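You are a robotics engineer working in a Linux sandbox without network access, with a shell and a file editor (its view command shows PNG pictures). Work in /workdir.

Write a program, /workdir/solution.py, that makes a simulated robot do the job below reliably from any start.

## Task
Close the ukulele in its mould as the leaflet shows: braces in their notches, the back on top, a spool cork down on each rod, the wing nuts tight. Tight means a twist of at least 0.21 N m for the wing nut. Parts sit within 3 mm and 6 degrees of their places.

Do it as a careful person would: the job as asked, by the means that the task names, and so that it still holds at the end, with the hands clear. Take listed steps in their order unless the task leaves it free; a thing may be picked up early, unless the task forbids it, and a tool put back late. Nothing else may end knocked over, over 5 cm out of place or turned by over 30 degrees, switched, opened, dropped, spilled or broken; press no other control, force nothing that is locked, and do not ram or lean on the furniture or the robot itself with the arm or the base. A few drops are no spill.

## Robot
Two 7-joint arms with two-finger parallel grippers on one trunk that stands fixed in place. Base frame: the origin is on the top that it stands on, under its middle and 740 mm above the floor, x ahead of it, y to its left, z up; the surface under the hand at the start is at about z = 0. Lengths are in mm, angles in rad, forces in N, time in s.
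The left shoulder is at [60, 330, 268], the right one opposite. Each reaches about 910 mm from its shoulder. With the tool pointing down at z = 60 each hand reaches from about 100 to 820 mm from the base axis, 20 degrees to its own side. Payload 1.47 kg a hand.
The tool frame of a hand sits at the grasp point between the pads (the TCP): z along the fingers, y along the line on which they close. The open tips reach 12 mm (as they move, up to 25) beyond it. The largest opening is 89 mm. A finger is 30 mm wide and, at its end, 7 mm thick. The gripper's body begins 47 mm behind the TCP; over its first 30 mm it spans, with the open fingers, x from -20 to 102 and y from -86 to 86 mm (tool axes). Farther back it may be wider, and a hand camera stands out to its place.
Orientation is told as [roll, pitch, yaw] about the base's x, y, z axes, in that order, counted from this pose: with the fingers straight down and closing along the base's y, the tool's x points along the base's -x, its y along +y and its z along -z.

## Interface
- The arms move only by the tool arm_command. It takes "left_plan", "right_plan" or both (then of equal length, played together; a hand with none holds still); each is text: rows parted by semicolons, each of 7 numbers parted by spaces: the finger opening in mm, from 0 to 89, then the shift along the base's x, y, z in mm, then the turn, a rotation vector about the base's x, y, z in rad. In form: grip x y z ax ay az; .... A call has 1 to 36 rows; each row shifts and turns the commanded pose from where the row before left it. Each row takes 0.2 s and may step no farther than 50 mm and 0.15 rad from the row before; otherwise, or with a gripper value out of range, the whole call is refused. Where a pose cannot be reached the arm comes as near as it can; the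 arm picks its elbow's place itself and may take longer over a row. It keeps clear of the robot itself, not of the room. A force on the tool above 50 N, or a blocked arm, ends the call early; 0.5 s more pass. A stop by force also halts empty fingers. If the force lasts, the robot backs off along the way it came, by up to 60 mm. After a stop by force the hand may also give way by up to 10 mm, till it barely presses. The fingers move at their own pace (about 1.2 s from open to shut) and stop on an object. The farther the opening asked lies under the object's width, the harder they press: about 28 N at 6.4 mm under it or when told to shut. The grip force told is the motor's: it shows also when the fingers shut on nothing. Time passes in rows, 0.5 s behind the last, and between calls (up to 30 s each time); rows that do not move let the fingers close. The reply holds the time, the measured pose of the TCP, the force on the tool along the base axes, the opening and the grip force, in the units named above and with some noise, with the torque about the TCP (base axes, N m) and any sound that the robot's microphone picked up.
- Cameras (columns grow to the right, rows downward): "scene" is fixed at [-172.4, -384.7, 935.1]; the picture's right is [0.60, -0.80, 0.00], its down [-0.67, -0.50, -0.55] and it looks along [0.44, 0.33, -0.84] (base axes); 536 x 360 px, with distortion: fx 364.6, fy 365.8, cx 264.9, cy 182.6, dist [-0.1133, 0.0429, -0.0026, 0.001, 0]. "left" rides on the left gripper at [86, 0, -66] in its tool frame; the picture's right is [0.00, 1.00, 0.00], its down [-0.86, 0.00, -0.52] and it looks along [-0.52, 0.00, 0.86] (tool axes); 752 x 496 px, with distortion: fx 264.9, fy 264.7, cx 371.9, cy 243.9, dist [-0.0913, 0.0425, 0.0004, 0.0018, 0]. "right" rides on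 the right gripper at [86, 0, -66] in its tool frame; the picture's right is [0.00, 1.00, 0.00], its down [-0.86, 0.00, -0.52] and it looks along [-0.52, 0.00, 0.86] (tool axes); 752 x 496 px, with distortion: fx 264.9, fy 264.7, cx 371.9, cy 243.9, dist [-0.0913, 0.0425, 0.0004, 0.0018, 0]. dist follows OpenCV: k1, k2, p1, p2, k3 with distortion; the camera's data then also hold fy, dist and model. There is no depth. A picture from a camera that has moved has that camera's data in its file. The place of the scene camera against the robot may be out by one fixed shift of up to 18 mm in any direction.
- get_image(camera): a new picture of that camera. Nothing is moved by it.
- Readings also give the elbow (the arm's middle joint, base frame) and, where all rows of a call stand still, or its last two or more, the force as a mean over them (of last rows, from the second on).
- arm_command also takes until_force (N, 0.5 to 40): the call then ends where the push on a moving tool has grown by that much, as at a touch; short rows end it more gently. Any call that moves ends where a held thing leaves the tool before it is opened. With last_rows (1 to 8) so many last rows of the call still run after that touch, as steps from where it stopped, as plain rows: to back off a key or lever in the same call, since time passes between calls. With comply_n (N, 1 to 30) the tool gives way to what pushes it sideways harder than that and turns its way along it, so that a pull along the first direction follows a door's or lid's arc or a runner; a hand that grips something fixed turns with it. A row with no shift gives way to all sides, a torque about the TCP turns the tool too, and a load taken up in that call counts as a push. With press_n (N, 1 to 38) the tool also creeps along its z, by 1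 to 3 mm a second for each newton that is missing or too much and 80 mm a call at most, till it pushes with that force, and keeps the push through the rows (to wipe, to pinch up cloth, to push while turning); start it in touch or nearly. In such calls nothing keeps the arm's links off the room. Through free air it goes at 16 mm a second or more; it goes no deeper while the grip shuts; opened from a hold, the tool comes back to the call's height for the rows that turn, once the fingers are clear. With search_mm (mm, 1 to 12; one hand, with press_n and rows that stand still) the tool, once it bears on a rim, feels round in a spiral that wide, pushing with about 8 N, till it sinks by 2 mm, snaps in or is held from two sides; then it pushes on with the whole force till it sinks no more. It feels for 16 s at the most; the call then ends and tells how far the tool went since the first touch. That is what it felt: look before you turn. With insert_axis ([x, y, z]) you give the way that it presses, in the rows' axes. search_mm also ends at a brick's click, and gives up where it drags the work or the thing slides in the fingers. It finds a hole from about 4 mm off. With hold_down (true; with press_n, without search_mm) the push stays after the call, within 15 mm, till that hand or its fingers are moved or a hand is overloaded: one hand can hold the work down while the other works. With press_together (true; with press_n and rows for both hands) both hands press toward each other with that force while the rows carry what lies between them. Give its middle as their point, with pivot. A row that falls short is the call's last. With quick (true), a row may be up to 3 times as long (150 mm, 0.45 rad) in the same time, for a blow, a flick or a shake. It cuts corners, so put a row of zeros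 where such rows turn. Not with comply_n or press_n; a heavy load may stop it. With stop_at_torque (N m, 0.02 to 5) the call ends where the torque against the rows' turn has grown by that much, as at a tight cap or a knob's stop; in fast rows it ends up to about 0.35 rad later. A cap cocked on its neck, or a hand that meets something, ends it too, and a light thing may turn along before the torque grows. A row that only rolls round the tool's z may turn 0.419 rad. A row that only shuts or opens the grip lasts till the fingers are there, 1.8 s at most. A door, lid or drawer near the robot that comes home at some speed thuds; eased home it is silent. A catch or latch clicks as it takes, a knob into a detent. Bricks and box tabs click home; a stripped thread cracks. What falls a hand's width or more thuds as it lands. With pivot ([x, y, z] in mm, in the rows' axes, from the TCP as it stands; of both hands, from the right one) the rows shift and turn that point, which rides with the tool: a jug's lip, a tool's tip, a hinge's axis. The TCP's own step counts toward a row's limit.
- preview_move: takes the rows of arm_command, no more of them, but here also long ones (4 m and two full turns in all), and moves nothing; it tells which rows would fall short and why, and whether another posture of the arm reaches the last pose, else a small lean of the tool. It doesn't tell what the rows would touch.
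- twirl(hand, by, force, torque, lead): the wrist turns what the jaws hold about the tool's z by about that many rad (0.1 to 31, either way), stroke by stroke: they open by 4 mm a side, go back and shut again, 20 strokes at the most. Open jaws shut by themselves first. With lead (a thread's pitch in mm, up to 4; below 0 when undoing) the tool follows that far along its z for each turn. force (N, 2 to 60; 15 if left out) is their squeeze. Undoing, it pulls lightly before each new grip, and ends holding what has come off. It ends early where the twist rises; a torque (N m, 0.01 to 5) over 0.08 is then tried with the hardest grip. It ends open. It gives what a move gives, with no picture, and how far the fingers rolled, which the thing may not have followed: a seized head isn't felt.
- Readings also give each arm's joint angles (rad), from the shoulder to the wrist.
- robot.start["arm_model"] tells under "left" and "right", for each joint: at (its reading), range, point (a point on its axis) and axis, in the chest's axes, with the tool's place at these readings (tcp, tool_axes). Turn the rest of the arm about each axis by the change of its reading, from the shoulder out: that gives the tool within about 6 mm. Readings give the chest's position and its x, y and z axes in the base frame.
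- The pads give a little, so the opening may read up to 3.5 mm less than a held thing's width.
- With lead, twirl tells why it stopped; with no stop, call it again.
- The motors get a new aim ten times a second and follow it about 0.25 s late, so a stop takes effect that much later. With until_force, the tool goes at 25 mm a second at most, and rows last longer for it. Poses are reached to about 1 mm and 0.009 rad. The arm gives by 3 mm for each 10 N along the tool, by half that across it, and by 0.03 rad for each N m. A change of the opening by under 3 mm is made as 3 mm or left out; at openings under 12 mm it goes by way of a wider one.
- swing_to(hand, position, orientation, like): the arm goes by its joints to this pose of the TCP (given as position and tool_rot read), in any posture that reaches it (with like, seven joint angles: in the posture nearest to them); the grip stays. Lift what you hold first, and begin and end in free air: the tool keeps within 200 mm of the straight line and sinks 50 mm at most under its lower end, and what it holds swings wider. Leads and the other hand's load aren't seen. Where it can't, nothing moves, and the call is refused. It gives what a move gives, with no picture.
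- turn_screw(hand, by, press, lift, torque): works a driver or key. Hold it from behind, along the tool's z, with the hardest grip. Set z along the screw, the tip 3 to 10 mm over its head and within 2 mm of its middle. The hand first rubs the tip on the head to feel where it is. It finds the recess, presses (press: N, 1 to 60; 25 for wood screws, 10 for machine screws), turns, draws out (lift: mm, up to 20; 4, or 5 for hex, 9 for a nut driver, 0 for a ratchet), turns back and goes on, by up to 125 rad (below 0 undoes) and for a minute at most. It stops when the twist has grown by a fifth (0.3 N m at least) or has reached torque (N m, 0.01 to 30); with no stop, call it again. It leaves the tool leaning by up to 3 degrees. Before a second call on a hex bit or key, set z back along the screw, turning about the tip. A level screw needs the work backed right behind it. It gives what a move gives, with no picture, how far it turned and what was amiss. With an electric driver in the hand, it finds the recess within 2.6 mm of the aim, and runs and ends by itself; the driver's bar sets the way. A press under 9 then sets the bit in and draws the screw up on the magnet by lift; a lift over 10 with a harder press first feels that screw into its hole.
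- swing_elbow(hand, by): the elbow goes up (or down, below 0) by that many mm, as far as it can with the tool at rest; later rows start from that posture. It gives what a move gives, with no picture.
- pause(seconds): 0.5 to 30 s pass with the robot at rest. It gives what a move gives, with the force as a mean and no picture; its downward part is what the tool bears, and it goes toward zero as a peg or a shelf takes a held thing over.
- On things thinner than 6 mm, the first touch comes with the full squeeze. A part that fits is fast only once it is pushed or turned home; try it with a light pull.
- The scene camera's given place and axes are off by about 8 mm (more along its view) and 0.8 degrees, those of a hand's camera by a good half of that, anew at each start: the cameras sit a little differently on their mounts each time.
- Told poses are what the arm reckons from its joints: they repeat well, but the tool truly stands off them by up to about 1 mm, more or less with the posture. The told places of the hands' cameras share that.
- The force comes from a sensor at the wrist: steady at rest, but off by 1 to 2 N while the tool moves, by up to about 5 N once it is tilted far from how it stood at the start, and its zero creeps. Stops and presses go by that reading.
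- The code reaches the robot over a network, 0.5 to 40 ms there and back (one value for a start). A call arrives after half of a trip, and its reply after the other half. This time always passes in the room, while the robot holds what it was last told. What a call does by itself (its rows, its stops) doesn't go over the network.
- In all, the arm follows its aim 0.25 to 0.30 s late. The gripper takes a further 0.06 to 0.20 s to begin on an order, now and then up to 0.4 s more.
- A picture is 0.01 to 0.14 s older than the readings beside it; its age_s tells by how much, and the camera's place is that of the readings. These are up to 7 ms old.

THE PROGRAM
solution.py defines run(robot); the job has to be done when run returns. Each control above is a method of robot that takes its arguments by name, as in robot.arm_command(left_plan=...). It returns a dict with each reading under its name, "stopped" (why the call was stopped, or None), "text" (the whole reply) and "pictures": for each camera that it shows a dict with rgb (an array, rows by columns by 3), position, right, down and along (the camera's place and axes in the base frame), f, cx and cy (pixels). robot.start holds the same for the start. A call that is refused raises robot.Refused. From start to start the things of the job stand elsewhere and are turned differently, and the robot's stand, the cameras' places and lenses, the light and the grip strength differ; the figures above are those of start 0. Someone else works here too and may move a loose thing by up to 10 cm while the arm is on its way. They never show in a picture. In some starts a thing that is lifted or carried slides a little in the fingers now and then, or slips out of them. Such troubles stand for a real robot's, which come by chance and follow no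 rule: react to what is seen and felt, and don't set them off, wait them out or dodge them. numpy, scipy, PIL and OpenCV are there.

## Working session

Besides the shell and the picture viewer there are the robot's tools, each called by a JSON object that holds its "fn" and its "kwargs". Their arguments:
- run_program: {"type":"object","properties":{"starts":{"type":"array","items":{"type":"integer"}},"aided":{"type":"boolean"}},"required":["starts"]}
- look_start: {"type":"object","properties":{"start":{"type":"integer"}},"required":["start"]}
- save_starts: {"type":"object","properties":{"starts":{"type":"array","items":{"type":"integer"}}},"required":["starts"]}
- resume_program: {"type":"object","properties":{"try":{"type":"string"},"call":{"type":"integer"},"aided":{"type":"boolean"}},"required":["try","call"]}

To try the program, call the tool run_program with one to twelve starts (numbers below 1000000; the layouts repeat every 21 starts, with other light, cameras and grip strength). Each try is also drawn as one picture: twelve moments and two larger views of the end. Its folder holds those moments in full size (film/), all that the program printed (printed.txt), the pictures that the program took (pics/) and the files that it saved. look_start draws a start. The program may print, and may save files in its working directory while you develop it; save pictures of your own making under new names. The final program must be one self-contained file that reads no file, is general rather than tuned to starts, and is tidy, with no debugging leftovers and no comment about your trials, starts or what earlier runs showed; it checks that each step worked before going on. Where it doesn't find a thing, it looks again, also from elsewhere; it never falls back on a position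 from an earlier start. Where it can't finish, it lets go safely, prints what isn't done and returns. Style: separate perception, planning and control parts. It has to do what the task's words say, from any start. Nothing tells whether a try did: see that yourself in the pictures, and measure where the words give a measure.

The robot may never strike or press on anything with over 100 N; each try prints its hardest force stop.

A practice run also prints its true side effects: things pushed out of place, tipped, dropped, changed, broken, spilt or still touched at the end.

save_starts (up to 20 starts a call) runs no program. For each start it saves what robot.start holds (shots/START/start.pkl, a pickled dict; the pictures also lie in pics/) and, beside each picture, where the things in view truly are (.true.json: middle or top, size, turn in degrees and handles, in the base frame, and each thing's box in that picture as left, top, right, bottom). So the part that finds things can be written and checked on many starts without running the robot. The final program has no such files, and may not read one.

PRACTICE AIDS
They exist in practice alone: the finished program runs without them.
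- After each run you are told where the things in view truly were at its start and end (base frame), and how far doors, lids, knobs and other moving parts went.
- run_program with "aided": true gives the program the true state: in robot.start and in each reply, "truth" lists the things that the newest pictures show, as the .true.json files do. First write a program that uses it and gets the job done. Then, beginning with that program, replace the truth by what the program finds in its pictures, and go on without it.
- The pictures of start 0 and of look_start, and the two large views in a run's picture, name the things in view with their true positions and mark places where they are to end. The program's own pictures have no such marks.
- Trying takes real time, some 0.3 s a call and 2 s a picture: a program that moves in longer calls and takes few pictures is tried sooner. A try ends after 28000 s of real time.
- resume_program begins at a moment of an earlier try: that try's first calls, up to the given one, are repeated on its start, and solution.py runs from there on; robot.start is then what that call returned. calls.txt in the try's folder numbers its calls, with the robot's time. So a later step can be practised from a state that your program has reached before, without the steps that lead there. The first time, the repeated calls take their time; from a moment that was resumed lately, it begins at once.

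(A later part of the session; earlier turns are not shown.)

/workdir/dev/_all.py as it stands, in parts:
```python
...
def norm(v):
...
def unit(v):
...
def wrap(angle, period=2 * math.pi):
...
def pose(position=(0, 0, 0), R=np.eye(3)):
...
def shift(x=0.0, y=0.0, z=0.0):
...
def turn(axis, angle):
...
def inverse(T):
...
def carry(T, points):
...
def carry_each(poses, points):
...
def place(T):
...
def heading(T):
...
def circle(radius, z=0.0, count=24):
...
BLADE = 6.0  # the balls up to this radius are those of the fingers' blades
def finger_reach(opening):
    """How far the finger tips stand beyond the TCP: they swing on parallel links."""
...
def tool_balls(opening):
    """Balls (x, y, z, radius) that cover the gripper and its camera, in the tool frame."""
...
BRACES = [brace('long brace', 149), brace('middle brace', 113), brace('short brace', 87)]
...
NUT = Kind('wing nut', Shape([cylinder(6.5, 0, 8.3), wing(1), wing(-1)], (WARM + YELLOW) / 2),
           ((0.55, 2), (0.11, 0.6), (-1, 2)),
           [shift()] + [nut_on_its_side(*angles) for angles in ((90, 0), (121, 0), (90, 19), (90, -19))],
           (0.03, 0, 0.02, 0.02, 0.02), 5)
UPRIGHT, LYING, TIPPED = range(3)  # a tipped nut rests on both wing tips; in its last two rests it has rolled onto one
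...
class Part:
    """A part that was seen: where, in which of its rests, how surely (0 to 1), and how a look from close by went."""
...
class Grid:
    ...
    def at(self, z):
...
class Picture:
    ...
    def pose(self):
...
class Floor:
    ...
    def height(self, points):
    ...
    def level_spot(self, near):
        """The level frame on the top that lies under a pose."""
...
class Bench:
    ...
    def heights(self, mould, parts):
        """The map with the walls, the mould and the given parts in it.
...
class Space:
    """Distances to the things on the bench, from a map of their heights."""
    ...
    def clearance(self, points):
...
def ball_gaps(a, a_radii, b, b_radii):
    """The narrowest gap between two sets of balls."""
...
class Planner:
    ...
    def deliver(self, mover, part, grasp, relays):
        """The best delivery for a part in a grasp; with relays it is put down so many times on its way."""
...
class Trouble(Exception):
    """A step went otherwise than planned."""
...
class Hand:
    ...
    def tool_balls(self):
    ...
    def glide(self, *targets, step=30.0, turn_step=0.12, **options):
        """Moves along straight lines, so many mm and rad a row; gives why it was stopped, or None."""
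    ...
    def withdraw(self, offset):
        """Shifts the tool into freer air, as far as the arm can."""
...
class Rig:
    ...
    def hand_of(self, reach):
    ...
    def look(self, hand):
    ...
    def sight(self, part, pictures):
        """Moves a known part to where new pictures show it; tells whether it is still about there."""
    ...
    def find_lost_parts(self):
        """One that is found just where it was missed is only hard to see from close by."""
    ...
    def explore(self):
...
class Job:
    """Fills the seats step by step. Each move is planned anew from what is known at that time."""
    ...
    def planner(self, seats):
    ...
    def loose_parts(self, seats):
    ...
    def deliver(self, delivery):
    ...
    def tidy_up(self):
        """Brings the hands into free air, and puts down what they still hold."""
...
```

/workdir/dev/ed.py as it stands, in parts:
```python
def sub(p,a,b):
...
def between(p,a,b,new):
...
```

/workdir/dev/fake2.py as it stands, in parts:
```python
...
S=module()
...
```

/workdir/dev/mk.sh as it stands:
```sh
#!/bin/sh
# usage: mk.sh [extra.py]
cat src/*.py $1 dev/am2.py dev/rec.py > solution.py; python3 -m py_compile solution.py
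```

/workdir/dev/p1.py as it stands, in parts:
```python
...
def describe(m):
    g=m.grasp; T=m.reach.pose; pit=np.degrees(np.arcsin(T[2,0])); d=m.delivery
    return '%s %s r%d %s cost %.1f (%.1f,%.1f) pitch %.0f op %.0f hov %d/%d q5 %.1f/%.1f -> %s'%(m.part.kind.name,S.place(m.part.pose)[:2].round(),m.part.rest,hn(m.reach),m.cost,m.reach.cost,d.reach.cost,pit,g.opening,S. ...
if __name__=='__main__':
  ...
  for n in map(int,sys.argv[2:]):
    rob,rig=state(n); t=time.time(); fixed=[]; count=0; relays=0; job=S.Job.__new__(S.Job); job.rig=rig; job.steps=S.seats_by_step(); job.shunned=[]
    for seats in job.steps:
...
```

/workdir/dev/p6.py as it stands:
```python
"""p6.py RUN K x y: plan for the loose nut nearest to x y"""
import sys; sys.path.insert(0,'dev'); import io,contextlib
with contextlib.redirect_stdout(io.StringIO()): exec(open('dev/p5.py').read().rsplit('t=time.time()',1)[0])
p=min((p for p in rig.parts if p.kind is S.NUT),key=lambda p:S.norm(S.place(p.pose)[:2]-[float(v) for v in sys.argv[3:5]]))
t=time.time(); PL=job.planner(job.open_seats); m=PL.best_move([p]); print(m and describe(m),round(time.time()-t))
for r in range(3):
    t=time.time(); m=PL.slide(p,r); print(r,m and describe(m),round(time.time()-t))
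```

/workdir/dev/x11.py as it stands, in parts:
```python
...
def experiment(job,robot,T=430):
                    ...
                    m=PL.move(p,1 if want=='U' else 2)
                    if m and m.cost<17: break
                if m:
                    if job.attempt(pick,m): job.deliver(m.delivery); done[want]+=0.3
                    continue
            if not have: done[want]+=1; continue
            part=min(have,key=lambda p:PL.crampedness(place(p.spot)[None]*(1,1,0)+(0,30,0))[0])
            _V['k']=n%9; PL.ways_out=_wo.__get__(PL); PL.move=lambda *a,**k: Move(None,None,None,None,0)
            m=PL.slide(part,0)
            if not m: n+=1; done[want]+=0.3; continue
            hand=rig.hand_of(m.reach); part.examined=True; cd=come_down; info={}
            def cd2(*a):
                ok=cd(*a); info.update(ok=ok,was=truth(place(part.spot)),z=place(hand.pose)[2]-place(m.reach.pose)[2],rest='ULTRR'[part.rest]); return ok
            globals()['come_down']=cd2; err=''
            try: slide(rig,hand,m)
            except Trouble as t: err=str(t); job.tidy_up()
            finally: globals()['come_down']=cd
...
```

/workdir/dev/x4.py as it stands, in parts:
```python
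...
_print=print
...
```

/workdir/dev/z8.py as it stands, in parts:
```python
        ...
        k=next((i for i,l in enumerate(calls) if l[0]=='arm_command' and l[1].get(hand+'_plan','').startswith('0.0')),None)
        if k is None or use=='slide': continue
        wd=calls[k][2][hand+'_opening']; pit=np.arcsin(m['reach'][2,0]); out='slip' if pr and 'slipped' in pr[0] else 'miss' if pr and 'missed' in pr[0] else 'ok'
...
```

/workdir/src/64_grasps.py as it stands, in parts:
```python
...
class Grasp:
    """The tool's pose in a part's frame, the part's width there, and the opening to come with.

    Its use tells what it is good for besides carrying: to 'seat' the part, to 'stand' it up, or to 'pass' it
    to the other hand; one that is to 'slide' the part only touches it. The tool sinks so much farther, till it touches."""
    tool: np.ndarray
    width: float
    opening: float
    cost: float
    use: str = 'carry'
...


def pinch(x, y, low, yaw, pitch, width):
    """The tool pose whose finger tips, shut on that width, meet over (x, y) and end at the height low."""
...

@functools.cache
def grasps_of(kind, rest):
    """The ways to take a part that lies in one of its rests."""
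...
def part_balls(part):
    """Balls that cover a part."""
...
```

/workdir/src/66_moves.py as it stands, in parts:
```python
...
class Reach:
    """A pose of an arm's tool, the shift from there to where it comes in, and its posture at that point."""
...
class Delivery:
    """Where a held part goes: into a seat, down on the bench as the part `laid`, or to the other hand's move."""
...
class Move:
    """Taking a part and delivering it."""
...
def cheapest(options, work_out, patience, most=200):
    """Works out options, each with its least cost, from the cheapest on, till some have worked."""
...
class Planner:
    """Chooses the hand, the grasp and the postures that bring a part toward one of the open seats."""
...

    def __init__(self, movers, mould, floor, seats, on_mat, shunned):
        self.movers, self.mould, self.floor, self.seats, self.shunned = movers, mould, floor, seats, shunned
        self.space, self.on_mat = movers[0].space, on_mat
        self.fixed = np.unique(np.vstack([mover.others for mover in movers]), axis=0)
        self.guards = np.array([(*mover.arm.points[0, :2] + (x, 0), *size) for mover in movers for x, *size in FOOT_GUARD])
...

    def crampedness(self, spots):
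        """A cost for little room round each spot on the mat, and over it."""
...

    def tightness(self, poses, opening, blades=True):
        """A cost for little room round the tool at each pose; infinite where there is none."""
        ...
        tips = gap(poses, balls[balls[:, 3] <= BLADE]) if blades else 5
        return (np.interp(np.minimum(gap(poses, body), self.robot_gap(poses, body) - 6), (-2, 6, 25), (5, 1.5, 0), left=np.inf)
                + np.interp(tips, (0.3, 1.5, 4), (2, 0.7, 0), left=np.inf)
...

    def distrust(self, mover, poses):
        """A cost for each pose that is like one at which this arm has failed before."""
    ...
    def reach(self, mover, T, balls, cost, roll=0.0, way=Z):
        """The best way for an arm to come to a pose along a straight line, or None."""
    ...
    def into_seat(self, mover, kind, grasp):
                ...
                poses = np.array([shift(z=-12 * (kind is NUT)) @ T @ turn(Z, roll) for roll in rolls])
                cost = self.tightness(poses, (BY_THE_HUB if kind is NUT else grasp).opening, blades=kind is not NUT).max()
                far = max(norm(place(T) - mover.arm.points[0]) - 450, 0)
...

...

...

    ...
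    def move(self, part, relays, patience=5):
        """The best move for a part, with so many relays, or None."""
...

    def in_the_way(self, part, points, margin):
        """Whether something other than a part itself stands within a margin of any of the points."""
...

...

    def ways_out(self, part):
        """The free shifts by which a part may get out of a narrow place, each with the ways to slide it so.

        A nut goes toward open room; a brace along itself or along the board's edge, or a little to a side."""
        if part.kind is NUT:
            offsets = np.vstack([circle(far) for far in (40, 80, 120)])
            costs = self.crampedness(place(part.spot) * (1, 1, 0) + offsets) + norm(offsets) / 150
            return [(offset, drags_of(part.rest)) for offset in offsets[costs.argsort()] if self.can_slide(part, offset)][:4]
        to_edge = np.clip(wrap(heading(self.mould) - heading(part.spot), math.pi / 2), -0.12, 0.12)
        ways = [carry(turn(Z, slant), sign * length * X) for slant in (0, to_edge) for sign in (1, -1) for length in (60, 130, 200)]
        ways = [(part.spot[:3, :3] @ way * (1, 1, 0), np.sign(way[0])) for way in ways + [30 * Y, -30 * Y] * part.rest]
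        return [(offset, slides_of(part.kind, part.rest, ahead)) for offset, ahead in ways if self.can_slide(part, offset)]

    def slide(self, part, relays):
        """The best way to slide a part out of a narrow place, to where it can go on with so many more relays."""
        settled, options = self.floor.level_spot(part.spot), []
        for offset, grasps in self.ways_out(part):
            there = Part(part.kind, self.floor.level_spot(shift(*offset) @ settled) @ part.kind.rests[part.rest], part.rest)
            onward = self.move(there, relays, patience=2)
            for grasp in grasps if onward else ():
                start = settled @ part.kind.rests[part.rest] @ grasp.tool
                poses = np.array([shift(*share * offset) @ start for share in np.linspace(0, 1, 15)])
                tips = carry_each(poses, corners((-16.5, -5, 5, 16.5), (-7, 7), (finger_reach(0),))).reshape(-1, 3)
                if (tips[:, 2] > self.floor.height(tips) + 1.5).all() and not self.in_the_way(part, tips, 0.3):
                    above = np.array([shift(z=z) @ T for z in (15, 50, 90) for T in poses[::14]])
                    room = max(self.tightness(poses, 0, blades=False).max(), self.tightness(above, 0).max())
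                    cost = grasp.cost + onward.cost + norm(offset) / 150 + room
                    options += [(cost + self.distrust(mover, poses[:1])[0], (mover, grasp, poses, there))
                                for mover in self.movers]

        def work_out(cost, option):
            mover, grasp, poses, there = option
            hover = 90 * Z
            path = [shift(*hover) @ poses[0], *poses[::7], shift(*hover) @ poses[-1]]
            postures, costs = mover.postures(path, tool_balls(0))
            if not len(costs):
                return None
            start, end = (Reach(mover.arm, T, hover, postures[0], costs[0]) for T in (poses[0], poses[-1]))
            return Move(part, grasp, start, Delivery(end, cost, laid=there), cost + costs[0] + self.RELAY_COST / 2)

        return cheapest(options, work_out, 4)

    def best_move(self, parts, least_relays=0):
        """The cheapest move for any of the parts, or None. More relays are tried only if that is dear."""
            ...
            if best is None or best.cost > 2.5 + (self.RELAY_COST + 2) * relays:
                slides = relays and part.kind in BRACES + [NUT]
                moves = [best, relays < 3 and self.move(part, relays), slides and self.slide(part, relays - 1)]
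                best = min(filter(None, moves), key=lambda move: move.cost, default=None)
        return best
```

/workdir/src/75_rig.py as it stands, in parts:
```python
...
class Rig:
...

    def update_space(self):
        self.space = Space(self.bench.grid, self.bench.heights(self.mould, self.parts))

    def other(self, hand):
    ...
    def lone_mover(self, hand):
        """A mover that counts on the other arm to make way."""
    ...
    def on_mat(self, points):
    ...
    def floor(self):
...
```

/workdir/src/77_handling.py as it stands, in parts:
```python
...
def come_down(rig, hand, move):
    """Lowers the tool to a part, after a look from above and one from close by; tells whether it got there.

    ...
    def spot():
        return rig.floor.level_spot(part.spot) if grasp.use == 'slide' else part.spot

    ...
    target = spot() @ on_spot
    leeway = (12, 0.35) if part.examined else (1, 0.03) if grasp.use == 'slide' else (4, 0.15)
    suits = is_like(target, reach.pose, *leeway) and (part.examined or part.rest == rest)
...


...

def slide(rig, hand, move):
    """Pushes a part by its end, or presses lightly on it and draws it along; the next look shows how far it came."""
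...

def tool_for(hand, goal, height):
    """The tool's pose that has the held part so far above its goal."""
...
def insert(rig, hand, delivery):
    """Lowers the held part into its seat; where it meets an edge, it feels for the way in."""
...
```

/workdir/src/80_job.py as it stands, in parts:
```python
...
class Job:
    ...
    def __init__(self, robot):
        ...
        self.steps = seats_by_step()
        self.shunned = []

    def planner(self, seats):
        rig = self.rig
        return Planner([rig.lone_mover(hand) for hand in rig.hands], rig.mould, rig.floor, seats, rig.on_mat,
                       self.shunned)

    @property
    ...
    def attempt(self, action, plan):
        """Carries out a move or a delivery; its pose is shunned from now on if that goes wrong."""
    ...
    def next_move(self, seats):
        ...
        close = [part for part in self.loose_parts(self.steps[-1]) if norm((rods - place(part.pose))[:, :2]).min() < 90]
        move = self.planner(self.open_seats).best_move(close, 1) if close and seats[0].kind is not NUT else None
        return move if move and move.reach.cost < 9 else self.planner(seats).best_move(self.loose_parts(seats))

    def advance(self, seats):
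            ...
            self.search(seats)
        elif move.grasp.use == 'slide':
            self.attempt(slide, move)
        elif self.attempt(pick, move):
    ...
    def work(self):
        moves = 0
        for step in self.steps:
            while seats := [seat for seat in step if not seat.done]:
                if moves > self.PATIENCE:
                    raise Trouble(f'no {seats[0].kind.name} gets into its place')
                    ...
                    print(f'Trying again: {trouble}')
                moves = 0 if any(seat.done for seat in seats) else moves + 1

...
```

```bash
cd /workdir && export OMP_NUM_THREADS=1 OPENBLAS_NUM_THREADS=1 && python3 - <<'E'
import sys; sys.path.insert(0,'dev')
from ed import *
between('src/64_grasps.py','@functools.cache\ndef slides_of','@functools.cache\ndef receiving_grasps','''PUSH = Grasp(shift(), 0, 0, 0, 'push')  # the shut fingers stand behind the part


@functools.cache
def push_stances(top):
    """The costs and poses in which the shut fingers, with their broad or narrow side, can push a part of that height.

    The push goes along x, and the part begins 5 mm ahead, at the origin. The tool may stand off or lean to a side."""
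    found, quarter = [], math.pi / 2
    leans = [(2, lean) for lean in np.arange(-3, 4) * 0.23] + [(5.5, 0), (9.6, 0)]
    for (yaw, wide, deep), aside, (low, lean) in itertools.product(
            ((quarter, 15, 7), (-quarter, 15, 7), (0, 7, 15), (math.pi, 7, 15)), (0, 0.45, -0.45, 0.67, -0.67, 0.87, -0.87), leans):
        y, z = aside * wide * math.cos(lean), low + wide * abs(math.sin(lean))
        contact = z - y * math.tan(lean)
        if contact < top - 3:
            found.append((2 + deep / 25 + abs(aside) + contact / 4 + abs(lean),
                          shift(-deep - 5, y, z) @ turn(X, lean) @ pinch(0, 0, 0, yaw, 0, 0)))
    return tuple(map(np.array, zip(*found)))


''')
sub('src/64_grasps.py','''to the other hand; one that is to 'slide' the part only touches it. The tool sinks so much farther, till it touches."""''','''to the other hand; one that is to 'push' the part does not hold it. The tool sinks so much farther, till it touches."""''')
between('src/66_moves.py','    def in_the_way(self','    def best_move(self','''    def ways_out(self, part):
        """Shifts that may get a part out of a narrow place, best first, each with the direction in which the fingers face.

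        A nut goes toward open room; a brace along itself or along the board's edge, or a little to a side."""
        if part.kind is NUT:
            offsets = np.vstack([circle(far) for far in (40, 80, 130, 200)])
            costs = self.crampedness(place(part.spot) * (1, 1, 0) + offsets) + norm(offsets) / 150
            return [(offset, math.atan2(offset[1], offset[0])) for offset in offsets[costs.argsort()]]
        along = heading(part.spot)
        to_edge = np.clip(wrap(heading(self.mould) - along, math.pi / 2), -0.12, 0.12)
        ways = [(far, along + back, slant) for far in (200, 130, 60) for back in (0, math.pi) for slant in (0, to_edge)]
        ways += [(30, along + side * math.pi / 2, 0) for side in (1, -1)]
        return [(carry(turn(Z, facing + slant), far * X), facing) for far, facing, slant in ways]

    def can_slide(self, part, offset, space):
        """Whether a part stays over the mat as it slides, and comes no closer to anything than is safe or than it is."""
        outline = part_balls(part)[:, :3] * (1, 1, 0) + (place(self.floor.level_spot(part.spot))[2] + 2) * Z
        swept = np.array([outline + share * offset for share in np.linspace(0, 1, 30)])
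        room, swept = space.clearance(swept), swept.reshape(-1, 3)
        return ((room >= np.minimum(room[0], 2.5)).all() and self.on_mat(swept[::7]).all()
                and ball_gaps(swept, np.zeros(len(swept)), self.fixed[:, :3], self.fixed[:, 3]) > 10)

    @remembered
    def pushes(self, part):
        """The best few ways out for which the fingers have room: the part as it will lie, and the tool's paths with their costs."""
        space, spot, found = self.space_without(part), self.floor.level_spot(part.spot), []
        for offset, facing in self.ways_out(part):
            if len(found) < (4 if part.kind is NUT else 12) and self.can_slide(part, offset, space):
                frame = pose(place(spot)) @ turn(Z, facing)
                points = carry(inverse(frame) @ spot @ part.kind.rests[part.rest], part.kind.points)
                costs, stances = push_stances(round(points[:, 2].max()))
                stances = frame @ shift(points[:, 0].min()) @ stances
                track = np.array([shift(*step) for step in (90 * Z, *np.linspace(0 * Z, offset, 15), offset + 90 * Z)])
                at_ends = costs + np.maximum(*(self.tightness(step @ stances, 0, space) for step in track[[1, -2]]))
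                paths = [(costs[i] + self.tightness(track @ stances[i], 0, space).max() + norm(offset) / 150, track @ stances[i])
                         for i in at_ends.argsort()[:24] if np.isfinite(at_ends[i])]
                if any(np.isfinite(cost) for cost, _ in paths):
                    there = self.floor.level_spot(shift(*offset) @ spot) @ part.kind.rests[part.rest]
                    found.append((Part(part.kind, there, part.rest), paths))
        return found

    def push(self, part, relays):
        """The best way to push a part out of a narrow place, to where it can go on with so many more relays."""
        options = []
        for there, paths in self.pushes(part):
            onward = self.move(there, relays, patience=2)
            options += [(cost + onward.cost + self.distrust(mover, path[1:2])[0], (mover, path, there))
                        for cost, path in paths if onward for mover in self.movers]

        def work_out(cost, option):
            mover, path, there = option
            postures, costs = mover.postures(path[[0, 1, 8, -2, -1]], tool_balls(0))
            if not len(costs):
                return None
            start, end = (Reach(mover.arm, T, 90 * Z, postures[0], costs[0]) for T in path[[1, -2]])
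            return Move(part, PUSH, start, Delivery(end, cost, laid=there), cost + costs[0] + self.RELAY_COST / 2)

        return cheapest(options, work_out, 4)

''')
sub('src/66_moves.py','''                slides = relays and part.kind in BRACES + [NUT]
                moves = [best, relays < 3 and self.move(part, relays), slides and self.slide(part, relays - 1)]
''','''                may_push = relays > 0 if part.kind in BRACES else relays > 1 and part.kind is NUT
                moves = [best, relays < 3 and self.move(part, relays), may_push and self.push(part, relays - 1)]
''')
between('src/66_moves.py','    def tightness(self','        return (np.interp(np.minimum(gap','''    def tightness(self, poses, opening, space=None, turning=False):
        """A cost for little room round the tool at each pose; infinite where there is none."""
        balls, gap = tool_balls(opening), self.movers[0].tool_gap
        body, blades = balls[balls[:, 3] > BLADE], balls[balls[:, 3] <= BLADE]
        tips = 5 if turning else ((space or self.space).clearance(carry_each(poses, blades[:, :3])) - blades[:, 3]).min(-1)
''')
sub('src/66_moves.py','blades=kind is not NUT','turning=kind is NUT')
sub('src/66_moves.py','''    def __init__(self, movers, mould, floor, seats, on_mat, shunned):
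        self.movers, self.mould, self.floor, self.seats, self.shunned = movers, mould, floor, seats, shunned
        self.space, self.on_mat = movers[0].space, on_mat
''','''    def __init__(self, movers, scene, seats, shunned):
        self.movers, self.seats, self.shunned = movers, seats, shunned
        self.mould, self.floor, self.space = scene.mould, scene.floor, scene.space
        self.on_mat, self.space_without = scene.on_mat, scene.space_without
''')
sub('src/80_job.py','''        rig = self.rig
        return Planner([rig.lone_mover(hand) for hand in rig.hands], rig.mould, rig.floor, seats, rig.on_mat,
                       self.shunned)
''','''        return Planner([self.rig.lone_mover(hand) for hand in self.rig.hands], self.rig, seats, self.shunned)
''')
sub('src/80_job.py','''        elif move.grasp.use == 'slide':
            self.attempt(slide, move)''','''        elif move.grasp is PUSH:
            self.attempt(push, move)''')
sub('src/75_rig.py','''    def update_space(self):
        self.space = Space(self.bench.grid, self.bench.heights(self.mould, self.parts))
''','''    def space_without(self, left_out):
        return Space(self.bench.grid, self.bench.heights(self.mould, [part for part in self.parts if part is not left_out]))

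    def update_space(self):
        self.space = self.space_without(None)
''')
sub('src/77_handling.py',"if grasp.use == 'slide' else part.spot","if grasp is PUSH else part.spot")
sub('src/77_handling.py',"if grasp.use == 'slide' else (4, 0.15)","if grasp is PUSH else (4, 0.15)")
between('src/77_handling.py','def slide(rig','def tool_for','''def push(rig, hand, move):
    """Pushes a part along with the shut fingers; the next look shows how far it came."""
    part = move.part
    if not come_down(rig, hand, move):
        return
    if hand.touched:
        raise Trouble(f'something is in the way behind the {part.kind.name}')
    way, before = place(move.delivery.reach.pose) - place(move.reach.pose), hand.pose
    stopped = hand.glide(shift(*way) @ hand.aim, step=8, until_force=8)
    pushed = max(norm(place(hand.pose) - place(before)) - PUSH_GAP, 0)
    part.pose = rig.floor.spot(part.kind, shift(*pushed * unit(way)) @ part.spot) @ part.kind.rests[part.rest]
    part.examined = False
    rig.update_space()
    hand.withdraw(-2 * unit(way))
    hand.withdraw(move.delivery.reach.approach)
    if stopped:
        raise Trouble(f'the {part.kind.name} does not slide on')


''')
sub('src/64_grasps.py',"""PUSH = Grasp(shift(), 0, 0, 0, 'push')  # the shut fingers stand behind the part
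""","""PUSH = Grasp(shift(), 0, 0, 0, 'push')
PUSH_GAP = 5.0  # the shut fingers come down so far behind the part
""")
sub('src/64_grasps.py',"shift(-deep - 5, y, z)","shift(-deep - PUSH_GAP, y, z)")
sub('src/64_grasps.py',"The push goes along x, and the part begins 5 mm ahead, at the origin.","The push goes along x, and the part begins at the origin.")
sub('dev/p1.py',"""'SLIDE sink%d %s '%(g.sink,S.place(g.tool).round(1)) if g.use=='slide'""","""'PUSH %s z%s x%s '%(S.place(T).round(1),T[:3,2].round(2),T[:3,0].round(1)) if g.use=='push'""")
s=open('dev/p1.py').read().replace("'slide'","'push'"); open('dev/p1.py','w').write(s)
s=open('dev/z8.py').read().replace("use=='slide'","use in('slide','push')"); open('dev/z8.py','w').write(s)
s=open('dev/p6.py').read().replace("PL.slide","PL.push"); open('dev/p6.py','w').write(s)
E
grep -n "slide" src/*.py | cut -c1-140; sh dev/mk.sh dev/x4.py; (python3 dev/p6.py 031_start144 21 477 -98; python3 dev/p6.py 031_start144 0 477 -98) & (for a in "030_start127 6" "028_start85 3" "031_start144 3" "031_start144 4" "030_start123 9"; do python3 dev/p5.py $a | tail -1; done); wait
```

```text
src/66_moves.py:273:    def can_slide(self, part, offset, space):
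src/66_moves.py:274:        """Whether a part stays over the mat as it slides, and comes no closer to anything than is safe or than it is.""
src/66_moves.py:286:            if len(found) < (4 if part.kind is NUT else 12) and self.can_slide(part, offset, space):
src/77_handling.py:98:        raise Trouble(f'the {part.kind.name} does not slide on')
long brace [241.  24.] r0 R cost 14.0 (0.8,0.8) pitch 0 op 0 hov 90/90 q5 -0.0/-0.0 -> PUSH [226.9 -62.4  33.8] z[ 0.  0. -1.] x[ 1. -0.  0.] [243. 224.] 2
wing nut [477. -98.] r0 R cost 16.9 (0.6,0.6) pitch 0 op 0 hov 90/90 q5 0.1/0.1 -> PUSH [487.3 -62.5  27.2] z[-0.23  0.   -0.97] x[0. 1. 0.] [ 477. -228.] 2
0 wing nut [477. -98.] r0 R cost 13.1 (0.6,0.6) pitch 0 op 0 hov 90/90 q5 0.1/0.1 -> PUSH [487.3 -62.5  27.2] z[-0.23  0.   -0.97] x[0. 1. 0.] [ 477. -228.] 0
1 wing nut [477. -98.] r0 R cost 16.9 (0.6,0.6) pitch 0 op 0 hov 90/90 q5 0.1/0.1 -> PUSH [487.3 -62.5  27.2] z[-0.23  0.   -0.97] x[0. 1. 0.] [ 477. -228.] 0
2 wing nut [477. -98.] r0 R cost 20.8 (0.6,0.6) pitch 0 op 0 hov 90/90 q5 0.1/0.1 -> PUSH [487.3 -62.5  27.2] z[-0.23  0.   -0.97] x[0. 1. 0.] [ 477. -228.] 2
long brace [241.  24.] r0 R cost 14.2 (0.8,0.8) pitch 0 op 0 hov 90/90 q5 -0.0/-0.0 -> PUSH [227.2 -62.6  33.8] z[ 0.  0. -1.] x[ 1. -0.  0.] [242. 224.] 2
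long brace [236.  60.] r0 R cost 10.6 (1.2,1.2) pitch 0 op 0 hov 90/90 q5 -0.8/-0.8 -> PUSH [219.8 -33.7  26.8] z[ 0.44 -0.03 -0.9 ] x[0.1 1.  0. ] [236. 260.] 1
long brace [238.  61.] r0 R cost 10.8 (1.2,1.2) pitch 0 op 0 hov 90/90 q5 -0.8/-0.8 -> PUSH [221.4 -32.9  26.8] z[ 0.44 -0.03 -0.9 ] x[0.1 1.  0. ] [238. 261.] 1
wing nut [471. -84.] r3 R cost 17.2 (2.5,3.3) pitch -0 op 46 hov 90/90 q5 -0.0/0.1 -> RELAY [ 424. -237.] 2
0 None 0
1 None 0
2 wing nut [471. -84.] r3 R cost 24.8 (0.4,0.4) pitch 0 op 0 hov 90/90 q5 -0.0/-0.0 -> PUSH [492.  -53.6  26.2] z[ 0.  0. -1.] x[-1.  0.  0.] [ 471. -124.] 1
long brace [237.  67.] r0 R cost 10.6 (1.2,1.2) pitch 0 op 0 hov 90/90 q5 -0.7/-0.7 -> PUSH [220.3 -27.   26.8] z[ 0.44 -0.03 -0.9 ] x[0.1 1.  0. ] [237. 267.] 1
```

```bash
cd /workdir && export OMP_NUM_THREADS=1 OPENBLAS_NUM_THREADS=1 && cat > dev/x12.py <<'E'
# experiment: pushing nuts
def experiment(job,robot,T=430):
    rig=job.rig; seats=job.steps[3]; t0=rig.hands[0].readings['time']; n=int(abs(rig.parts[1].pose[0,3]))%9; rng=np.random.default_rng(n)
    def truth(at):
        for l in robot.log[::-1]:
            if l[0]=='get_image': break
        th=l[2].get('truth') or []; th=th['things'] if isinstance(th,dict) else th
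        t=min((t for t in th if 'nut' in t['name']),key=lambda t:norm(np.array(t['centre'][:2])-at[:2]),default=None)
        return t and (('U' if t['tilt']<20 else 'T' if t['tilt']>110 else 'L' if t['foot_top_z'][1]<16 else 'R'),np.array(t['centre'][:2]))
    done=dict(U=0,L=0,T=0,R=0); loops=0; all_st=push_stances; V={}
    def st(top):
        c,T=all_st(top)
        if V['k'] is None: return c,T
        wide=abs(T[:,0,0])<0.5; off=abs(carry_each(T,np.array([(0,0,finger_reach(0))]))[:,0,1]); lean=abs(T[:,1,2])
        keep=[wide&(off<1)&(lean<.1),wide&(off>6)&(lean<.1),wide&(lean>.2),~wide&(off<1),~wide&(off>2)][V['k']]&(carry_each(T,np.array([(0,0,finger_reach(0))]))[:,0,2]<5.4+6*(lean>.2))
        return c[keep]*0.3+rng.uniform(0,1,keep.sum()),T[keep]
    globals()['push_stances']=st
    while rig.hands[0].readings['time']<t0+T and loops<60:
        try:
            job.tidy_up(); loops+=1; rig.find_lost_parts(); nuts=job.loose_parts(seats); PL=job.planner(seats); m=None; V['k']=None
            tight=[p for p in nuts if not p.__dict__.get('did') and rig.space_without(p).clearance(p.points*(1,1,0)+2*Z).min()<14]
            PL.move=lambda *a,**k: Move(None,None,None,None,0)
            if tight: part=tight[0]; part.did=1; m=PL.push(part,0); want='L'
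            else:
                want=min('LURT',key=lambda c:done[c]); have=[p for p in nuts if 'ULTRR'[p.rest]==want]
                if not have and want in 'UT':
                    PL=job.planner(seats)
                    for p in [p for p in nuts if p.rest==LYING]:
                        m=PL.move(p,1 if want=='U' else 2)
                        if m and m.cost<17: break
                    if m:
                        if job.attempt(pick,m): job.deliver(m.delivery); done[want]+=0.3
                        continue
                if not have: done[want]+=1; continue
                part=have[rng.integers(len(have))]; V['k']=n%5; n+=1; wo=PL.ways_out
                PL.ways_out=lambda p: [w for w in wo(p) if 70<norm(w[0])<140][:24][::-1][rng.integers(12):]
                m=PL.push(part,0)
            if not m: done[want]+=0.3; _print('none',bool(tight),place(part.pose).round()); continue
            hand=rig.hand_of(m.reach); part.examined=True; cd=come_down; info={}
            def cd2(*a):
                ok=cd(*a); info.update(ok=ok,was=truth(place(part.spot)),rest='ULTRR'[part.rest]); return ok
            globals()['come_down']=cd2; err=''
            try: push(rig,hand,m)
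            except Trouble as t: err=str(t); job.tidy_up()
            finally: globals()['come_down']=cd
            way=place(m.delivery.reach.pose)-place(m.reach.pose); pic=rig.look(hand); now=truth(place(part.spot)); done[want]+=1
            if info.get('ok') and now and info['was']:
                d=now[1]-info['was'][1]; u=unit(way); T_=m.reach.pose; tip=carry(T_,finger_reach(0)*Z)[:2]-info['was'][1]
                _print(info['rest']+info['was'][0],'TIGHT'*bool(tight),'W' if abs(T_[:3,0]@u)<.5 else 'N','off%.0f lean%.1f'%(np.cross(u[:2],tip),math.acos(min(1,-T_[2,2]))),'-> %s %.0f/%.0f err %.0f'%(now[0],d@u[:2],norm(way),norm(now[1]-place(part.spot)[:2])),err[:30])
            else: _print('skip',info.get('ok'),err[:40])
            if part in rig.parts: rig.sight(part,[pic])
            job.shunned.clear()
        except Trouble as t: _print('!!',t)
def run(robot):
    job=Job(robot); job.rig.explore(); experiment(job,robot)
E
sh dev/mk.sh "dev/x4.py dev/x12.py"
```

```text
(no output)
```

{"fn": "run_program", "kwargs": {"starts": [140,144,146,148,153], "aided": true}}

```text
start 140: the program ran to its end; ended at 550 s after 306 calls; force stops 0; side effects: none; picture: runs/033_start140/film.png
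truly, at the start (base frame, mm): middle brace middle [85.0, 635.0, 7.0], turned 133.0 degrees; short brace middle [231.0, 684.0, 4.0], turned -153.0 degrees; long brace middle [170.0, 538.0, 10.0], turned 75.0 degrees; ukulele back middle [378.0, 758.0, 13.0], turned 180.0 degrees; clamp spool middle [103.0, 443.0, 9.0], turned -121.0 degrees; clamp spool middle [450.0, 208.0, 9.0], turned -112.0 degrees; clamp spool middle [316.0, 241.0, 9.0], turned -156.0 degrees; clamp spool middle [590.0, 199.0, 9.0], turned -158.0 degrees; wing nut middle [288.0, 318.0, 7.0], turned 45.0 degrees; wing nut middle [245.0, 224.0, 7.0], turned -30.0 degrees; wing nut middle [409.0, 286.0, 7.0], turned 21.0 degrees; wing nut middle [484.0, 490.0, 7.0], turned -101.0 degrees; wing nut middle [138.0, 384.0, 7.0], turned 125.0 degrees; rectifier valve middle [418.0, 111.0, 57.0], turned -90.0 degrees; power valve middle [333.0, 111.0, 49.0], turned -90.0 degrees; small valve middle [418.0, 57.0, 43.0], turned -90.0 degrees
truly, at the end (base frame, mm): middle brace middle [85.0, 635.0, 7.0], turned 133.0 degrees; short brace middle [231.0, 684.0, 4.0], turned -153.0 degrees; long brace middle [170.0, 538.0, 10.0], turned 75.0 degrees; ukulele back middle [378.0, 758.0, 13.0], turned 180.0 degrees; clamp spool middle [103.0, 443.0, 9.0], turned -121.0 degrees; clamp spool middle [64.0, 220.0, 9.0], turned 106.0 degrees; clamp spool middle [450.0, 208.0, 9.0], turned -112.0 degrees; clamp spool middle [316.0, 241.0, 9.0], turned -156.0 degrees; clamp spool middle [590.0, 199.0, 9.0], turned -158.0 degrees; wing nut middle [393.0, 318.0, 7.0], turned 103.0 degrees; wing nut middle [17.0, 95.0, 9.0], turned -143.0 degrees; wing nut middle [92.0, 717.0, 7.0], turned -15.0 degrees; wing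 nut middle [484.0, 580.0, 7.0], turned -115.0 degrees; wing nut middle [-9.0, 749.0, 7.0], turned 159.0 degrees; fretboard oil bottle middle [94.0, 945.0, 44.0], turned -105.0 degrees; brace rest middle [198.0, 497.0, 4.0], turned -90.0 degrees
LL TIGHT W off-9 lean0.0 -> R 32/40 err 3 
LL TIGHT N off0 lean0.2 -> R 32/40 err 3 
none False [310. 320.   6.]
UU  W off-13 lean0.0 -> U 75/80 err 1 
none False [491. 519.   7.]
TT  N off4 lean0.0 -> R 30/80 err 45 
RR  N off6 lean0.5 -> R 73/80 err 2 
UU  W off1 lean0.0 -> U 66/80 err 9 
RR  W off-7 lean0.0 -> R 58/80 err 3 the wing nut does not slide on
RR  W off23 lean0.2 -> T 31/80 err 46 
RR TIGHT W off0 lean0.0 -> R 16/80 err 5 the wing nut does not slide on
UU  N off1 lean0.5 -> U 62/80 err 13 
RR  N off3 lean0.0 -> R 62/80 err 18 
TT  W off-0 lean0.0 -> T 19/80 err 6 the wing nut does not slide on
none False [74. 59. -0.]
UU  W off10 lean0.5 -> U 68/80 err 7 
none False [492. 575.   7.]
TT  N off3 lean0.0 -> R 66/80 err 14 
RR  W off0 lean0.0 -> R 30/80 err 5 the wing nut does not slide on
real s 1429 cpu 96

start 144: the program ran to its end; ended at 555 s after 297 calls; force stops 0; side effects: none; picture: runs/033_start144/film.png
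truly, at the start (base frame, mm): middle brace middle [132.0, 164.0, 7.0], turned 31.0 degrees; short brace middle [173.0, -84.0, 10.0], turned -89.0 degrees; long brace middle [237.0, 60.0, 7.0], turned -4.0 degrees; ukulele back middle [369.0, 335.0, 13.0], turned 172.0 degrees; clamp spool middle [213.0, -217.0, 9.0], turned -48.0 degrees; clamp spool middle [78.0, -90.0, 9.0], turned -27.0 degrees; clamp spool middle [352.0, -189.0, 9.0], turned 48.0 degrees; clamp spool middle [109.0, -193.0, 9.0], turned -40.0 degrees; clamp spool middle [517.0, -241.0, 9.0], turned -71.0 degrees; wing nut middle [480.0, -83.0, 7.0], turned 102.0 degrees; wing nut middle [106.0, 83.0, 7.0], turned 26.0 degrees; wing nut middle [565.0, -310.0, 7.0], turned -127.0 degrees; wing nut middle [267.0, -151.0, 7.0], turned -76.0 degrees; wing nut middle [485.0, -157.0, 7.0], turned -140.0 degrees; rectifier valve middle [418.0, -339.0, 57.0], turned -90.0 degrees; power valve middle [333.0, -339.0, 49.0], turned -90.0 degrees
truly, at the end (base frame, mm): middle brace middle [132.0, 164.0, 7.0], turned 31.0 degrees; short brace middle [173.0, -84.0, 10.0], turned -89.0 degrees; long brace middle [237.0, 60.0, 7.0], turned -4.0 degrees; ukulele back middle [369.0, 335.0, 13.0], turned 172.0 degrees; clamp spool middle [213.0, -217.0, 9.0], turned -48.0 degrees; clamp spool middle [78.0, -90.0, 9.0], turned -27.0 degrees; clamp spool middle [352.0, -189.0, 9.0], turned 48.0 degrees; clamp spool middle [109.0, -193.0, 9.0], turned -40.0 degrees; clamp spool middle [517.0, -241.0, 9.0], turned -71.0 degrees; wing nut middle [484.0, -67.0, 7.0], turned 94.0 degrees; wing nut middle [93.0, 55.0, 7.0], turned -98.0 degrees; wing nut middle [427.0, -212.0, 9.0], turned 66.0 degrees; wing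 nut middle [108.0, -2.0, 7.0], turned -171.0 degrees; wing nut middle [130.0, 72.0, 7.0], turned -96.0 degrees; rectifier valve middle [418.0, -339.0, 57.0], turned -90.0 degrees; power valve middle [333.0, -339.0, 49.0], turned -90.0 degrees
RR TIGHT W off-12 lean0.0 -> R 7/40 err 4 the wing nut does not slide on
RR  W off-12 lean0.0 -> R 9/130 err 6 the wing nut does not slide on
UU  W off8 lean0.5 -> U 53/80 err 7 the wing nut does not slide on
RR  N off0 lean0.2 -> R 39/80 err 38 
LL TIGHT N off-3 lean0.2 -> R 69/80 err 6 
RR  N off-3 lean0.0 -> R 72/80 err 5 
skip None something is in the way at the wing nut
RR  W off-16 lean0.0 -> T 25/80 err 52 
RR  W off-6 lean0.5 -> R 62/130 err 23 the wing nut does not slide on
UU  N off0 lean0.0 -> U 75/80 err 4 
UU TIGHT N off-1 lean0.0 -> U 72/80 err 3 
TT  N off4 lean0.2 -> R 18/80 err 9 the wing nut does not slide on
RR  W off1 lean0.0 -> R 62/80 err 20 
RR TIGHT W off12 lean0.5 -> R 34/40 err 5 
UU  W off-7 lean0.0 -> U 120/130 err 7 
real s 1413 cpu 91

start 146: the program ran to its end; ended at 556 s after 304 calls; force stops 0; side effects: none; picture: runs/033_start146/film.png
truly, at the start (base frame, mm): middle brace middle [213.0, -94.0, 10.0], turned 39.0 degrees; short brace middle [129.0, 245.0, 7.0], turned 26.0 degrees; long brace middle [105.0, 30.0, 7.0], turned 32.0 degrees; ukulele back middle [362.0, 292.0, 13.0], turned -172.0 degrees; clamp spool middle [234.0, -220.0, 9.0], turned 177.0 degrees; clamp spool middle [593.0, -271.0, 9.0], turned 12.0 degrees; clamp spool middle [459.0, -161.0, 9.0], turned 41.0 degrees; clamp spool middle [541.0, -351.0, 9.0], turned -30.0 degrees; clamp spool middle [528.0, -224.0, 9.0], turned 171.0 degrees; wing nut middle [120.0, -112.0, 7.0], turned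 98.0 degrees; wing nut middle [368.0, -249.0, 7.0], turned -70.0 degrees; wing nut middle [38.0, -99.0, 7.0], turned -32.0 degrees; wing nut middle [140.0, -230.0, 7.0], turned 105.0 degrees; wing nut middle [484.0, 1.0, 7.0], turned 79.0 degrees; ukulele leaflet middle [615.0, 57.0, 133.0], turned -89.0 degrees; power valve middle [333.0, -339.0, 49.0], turned -90.0 degrees
truly, at the end (base frame, mm): middle brace middle [213.0, -94.0, 10.0], turned 39.0 degrees; short brace middle [129.0, 245.0, 7.0], turned 26.0 degrees; long brace middle [105.0, 30.0, 7.0], turned 32.0 degrees; ukulele back middle [362.0, 292.0, 13.0], turned -172.0 degrees; clamp spool middle [234.0, -220.0, 9.0], turned 177.0 degrees; clamp spool middle [593.0, -271.0, 9.0], turned 12.0 degrees; clamp spool middle [459.0, -161.0, 9.0], turned 41.0 degrees; clamp spool middle [541.0, -351.0, 9.0], turned -30.0 degrees; clamp spool middle [528.0, -224.0, 9.0], turned 171.0 degrees; wing nut middle [97.0, -51.0, 7.0], turned -151.0 degrees; wing nut middle [468.0, -234.0, 9.0], turned -153.0 degrees; wing nut middle [38.0, -99.0, 7.0], turned -32.0 degrees; wing nut middle [111.0, -223.0, 7.0], turned 178.0 degrees; wing nut middle [393.0, -140.0, 7.0], turned 176.0 degrees; power valve middle [248.0, -339.0, 49.0], turned -90.0 degrees; small valve middle [248.0, -393.0, 43.0], turned -90.0 degrees
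LL TIGHT W off-9 lean0.0 -> R 31/40 err 5 
none False [475.  29.  10.]
UU  W off6 lean0.0 -> U 80/80 err 9 
none False [475.  29.  10.]
none False [475.  29.  10.]
none False [475.  29.  10.]
none False [ 42. -92.   6.]
TR  W off10 lean0.0 -> R 10/80 err 3 the wing nut does not slide on
LL  W off-9 lean0.2 -> R 17/80 err 58 
UU  N off0 lean0.2 -> U 117/130 err 7 
RR  N off5 lean0.5 -> R 2/80 err 75 
UU  W off0 lean0.0 -> U 70/80 err 6 
skip False 
RR  W off1 lean0.5 -> T 55/130 err 9 the wing nut does not slide on
LL  N off-0 lean0.2 -> R 65/80 err 11 
UU  N off-5 lean0.0 -> U 67/80 err 9 
TT  W off0 lean0.0 -> T 69/80 err 13 
TT TIGHT N off-0 lean0.2 -> R 26/40 err 10 
RR  W off-13 lean0.0 -> R 54/80 err 23 
UU  W off0 lean0.2 -> U 67/80 err 7 
TT  N off-1 lean0.5 -> R 41/80 err 36 
real s 1441 cpu 97

start 148: the program ran to its end; ended at 581 s after 337 calls; force stops 0; side effects: none; picture: runs/033_start148/film.png
truly, at the start (base frame, mm): middle brace middle [110.0, 109.0, 7.0], turned 23.0 degrees; short brace middle [163.0, 69.0, 7.0], turned 1.0 degrees; long brace middle [240.0, 24.0, 9.0], turned 179.0 degrees; ukulele back middle [405.0, 278.0, 13.0], turned 171.0 degrees; clamp spool middle [49.0, -186.0, 9.0], turned 135.0 degrees; clamp spool middle [206.0, -261.0, 9.0], turned -95.0 degrees; clamp spool middle [541.0, -328.0, 9.0], turned -19.0 degrees; clamp spool middle [127.0, -244.0, 9.0], turned -2.0 degrees; clamp spool middle [365.0, -160.0, 9.0], turned 11.0 degrees; wing nut middle [298.0, -254.0, 7.0], turned -57.0 degrees; wing nut middle [443.0, -133.0, 7.0], turned 117.0 degrees; wing nut middle [403.0, -229.0, 7.0], turned -162.0 degrees; wing nut middle [285.0, -138.0, 7.0], turned 132.0 degrees; wing nut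 middle [458.0, -208.0, 7.0], turned -123.0 degrees; rectifier valve middle [418.0, -339.0, 57.0], turned -90.0 degrees; power valve middle [333.0, -339.0, 49.0], turned -90.0 degrees
truly, at the end (base frame, mm): middle brace middle [110.0, 109.0, 7.0], turned 23.0 degrees; short brace middle [163.0, 69.0, 7.0], turned 1.0 degrees; long brace middle [240.0, 24.0, 9.0], turned 179.0 degrees; ukulele back middle [405.0, 278.0, 13.0], turned 171.0 degrees; clamp spool middle [49.0, -186.0, 9.0], turned 135.0 degrees; clamp spool middle [206.0, -261.0, 9.0], turned -95.0 degrees; clamp spool middle [541.0, -328.0, 9.0], turned -19.0 degrees; clamp spool middle [127.0, -244.0, 9.0], turned -2.0 degrees; clamp spool middle [365.0, -160.0, 9.0], turned 11.0 degrees; wing nut middle [251.0, -202.0, 7.0], turned -171.0 degrees; wing nut middle [435.0, -170.0, 7.0], turned 87.0 degrees; wing nut middle [99.0, 20.0, 7.0], turned -149.0 degrees; wing nut middle [320.0, -144.0, 7.0], turned 146.0 degrees; wing nut middle [183.0, -189.0, 9.0], turned -52.0 degrees; power valve middle [248.0, -339.0, 49.0], turned -90.0 degrees; rectifier valve middle [418.0, -339.0, 57.0], turned -90.0 degrees
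LL TIGHT W off-6 lean0.0 -> T 37/40 err 4 
LL TIGHT W off-7 lean0.0 -> R 35/40 err 3 
none False [ 315. -151.    7.]
TT  N off5 lean0.2 -> R 16/130 err 6 the wing nut does not slide on
UU  W off-0 lean0.0 -> U 75/80 err 3 
none False [ 315. -151.    7.]
LR  W off7 lean0.5 -> R 115/130 err 14 
UU  N off-0 lean0.0 -> U 70/80 err 4 
RR  N off2 lean0.2 -> R 70/80 err 6 
RR  W off-0 lean0.0 -> R 77/80 err 13 
LL  W off7 lean0.0 -> R 58/80 err 19 
skip None no way for the left arm
none False [ 315. -151.    7.]
RR  N off6 lean0.2 -> R 71/80 err 7 
RR TIGHT N off-0 lean0.0 -> R 15/40 err 4 the wing nut does not slide on
UU  W off-0 lean0.0 -> U 66/80 err 9 
none False [ 315. -151.    7.]
RR  W off7 lean0.2 -> R 64/80 err 12 
UU  N off-1 lean0.0 -> U 74/80 err 2 
none False [ 315. -151.    7.]
UU  W off-1 lean0.0 -> U 73/80 err 4 
UU TIGHT W off1 lean0.0 -> U 27/40 err 8 
RR  W off6 lean0.0 -> R 53/80 err 29 
UU  W off-13 lean0.2 -> U 73/80 err 3 
real s 1515 cpu 105

start 153: the program ran to its end; ended at 579 s after 331 calls; force stops 0; side effects: none; picture: runs/033_start153/film.png
truly, at the start (base frame, mm): middle brace middle [260.0, -182.0, 7.0], turned 154.0 degrees; short brace middle [194.0, 328.0, 7.0], turned 11.0 degrees; long brace middle [196.0, 55.0, 11.0], turned -38.0 degrees; ukulele back middle [375.0, 310.0, 13.0], turned -179.0 degrees; clamp spool middle [83.0, 22.0, 9.0], turned 89.0 degrees; clamp spool middle [83.0, -206.0, 9.0], turned -112.0 degrees; clamp spool middle [408.0, -244.0, 9.0], turned -60.0 degrees; clamp spool middle [417.0, -166.0, 9.0], turned 73.0 degrees; clamp spool middle [556.0, -313.0, 9.0], turned -19.0 degrees; wing nut middle [548.0, -236.0, 7.0], turned 80.0 degrees; wing nut middle [169.0, -326.0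, 7.0], turned -98.0 degrees; wing nut middle [491.0, 122.0, 7.0], turned -154.0 degrees; wing nut middle [242.0, -270.0, 7.0], turned 45.0 degrees; wing nut middle [199.0, -198.0, 7.0], turned -86.0 degrees; power valve middle [333.0, -339.0, 49.0], turned -90.0 degrees; rectifier valve middle [418.0, -339.0, 57.0], turned -90.0 degrees
truly, at the end (base frame, mm): middle brace middle [260.0, -182.0, 7.0], turned 154.0 degrees; short brace middle [194.0, 328.0, 7.0], turned 11.0 degrees; long brace middle [196.0, 55.0, 11.0], turned -38.0 degrees; ukulele back middle [375.0, 310.0, 13.0], turned -179.0 degrees; clamp spool middle [83.0, 22.0, 9.0], turned 89.0 degrees; clamp spool middle [408.0, -244.0, 9.0], turned -60.0 degrees; clamp spool middle [417.0, -166.0, 9.0], turned 73.0 degrees; clamp spool middle [556.0, -313.0, 9.0], turned -19.0 degrees; wing nut middle [153.0, -104.0, 9.0], turned -24.0 degrees; wing nut middle [446.0, -278.0, 7.0], turned 18.0 degrees; wing nut middle [492.0, 109.0, 7.0], turned -63.0 degrees; wing nut middle [341.0, -234.0, 7.0], turned -57.0 degrees; wing nut middle [155.0, -44.0, 7.0], turned 134.0 degrees; ukulele leaflet middle [617.0, 42.0, 133.0], turned -90.0 degrees; brace rest middle [198.0, 48.0, 4.0], turned -90.0 degrees; rectifier valve middle [418.0, -339.0, 57.0], turned -90.0 degrees
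LL TIGHT W off1 lean0.0 -> T 39/40 err 11 
UU  W off-2 lean0.0 -> U 68/80 err 7 
UU TIGHT N off-4 lean0.2 -> U 69/80 err 5 
TT  W off-9 lean0.0 -> R 65/80 err 17 the wing nut does not slide on
RR  W off-9 lean0.5 -> R 17/80 err 10 the wing nut does not slide on
UU  N off1 lean0.2 -> U 65/80 err 10 
TT  N off1 lean0.0 -> T 72/80 err 3 
TT TIGHT W off0 lean0.0 -> R 21/40 err 14 
RR  W off0 lean0.0 -> T 67/80 err 19 
TT TIGHT N off-0 lean0.0 -> R 65/80 err 8 
UU  W off12 lean0.0 -> U 74/80 err 2 
RR  W off-1 lean0.2 -> R 68/80 err 8 
none False [148. -49.   6.]
UU  N off-5 lean0.2 -> U 68/80 err 6 
RR  W off-1 lean0.0 -> R 16/80 err 3 the wing nut does not slide on
TT  W off9 lean0.0 -> R 52/80 err 8 the wing nut does not slide on
real s 1499 cpu 92
```

```bash
cd /workdir && export OMP_NUM_THREADS=1 OPENBLAS_NUM_THREADS=1 && python3 - <<'E'
import sys; sys.path.insert(0,'dev')
from ed import *
sub('src/66_moves.py',"may_push = relays > 0 if part.kind in BRACES else relays > 1 and part.kind is NUT","may_push = relays > 0 if part.kind in BRACES else relays == 3")
sub('src/66_moves.py',"""None. More relays are tried only if that is dear.\"\"\"""","""None.

        More relays are tried only if that is dear; pushing anything but a brace is the last resort.\"\"\"""")
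sub('src/66_moves.py',"""        A nut goes toward open room; a brace along itself or along the board's edge, or a little to a side.\"\"\"
        if part.kind is NUT:""","""        A brace goes along itself or along the board's edge, or a little to a side; other parts toward open room.\"\"\"
        if part.kind not in BRACES:""")
sub('src/66_moves.py',"(4 if part.kind is NUT else 12)","(12 if part.kind in BRACES else 4)")
sub('src/64_grasps.py',"leans = [(2, lean)","leans = [(1.4, lean)")
sub('src/80_job.py',"""        self.shunned = []
""","""        self.shunned = []
        self.fruitless_moves = 0
""")
sub('src/80_job.py',"""        move = self.planner(self.open_seats).best_move(close, 1) if close and seats[0].kind is not NUT else None
""","""        early = close and seats[0].kind is not NUT and self.fruitless_moves < 8
        move = self.planner(self.open_seats).best_move(close, 1) if early else None
""")
sub('src/80_job.py',"        moves = 0\n","")
sub('src/80_job.py',"if moves > self.PATIENCE","if self.fruitless_moves > self.PATIENCE")
sub('src/80_job.py',"moves = 0 if any(seat.done for seat in seats) else moves + 1","self.fruitless_moves = 0 if any(seat.done for seat in seats) else self.fruitless_moves + 1")
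s=open('dev/p1.py').read().replace("job.shunned=[]","job.shunned=[]; job.fruitless_moves=0"); open('dev/p1.py','w').write(s)
E
sh dev/mk.sh dev/x4.py; (timeout 500 python3 dev/mc.py 030_start118 26 40 1) & (timeout 500 python3 dev/mc.py 030_start127 27 40 2); wait
```

```text
030_start127 [359.  40.   0.] cramped 40 of 209 no move 11 [121 -29]z0r0c1 [  53 -125]z14r2c1 [-260 -293]z0r4c122 [-349 -296]z0r0c81 [-189 -381]z0r0c34 [ 235 -426]z0r0c1 [303 365]z0r3c4 [131 -63]z0r4c4 [ 91 -20]z14r0c4 [-211 -355]z0r2c59 [-345 -446]z0r1c13
030_start118 [358.  40.   0.] cramped 40 of 254 no move 6 [322 232]z0r0c6 [ 325 -412]z0r4c6 [252 231]z0r3c1 [306 227]z0r1c4 [ 306 -229]z0r3c4 [-66   8]z14r3c1
```

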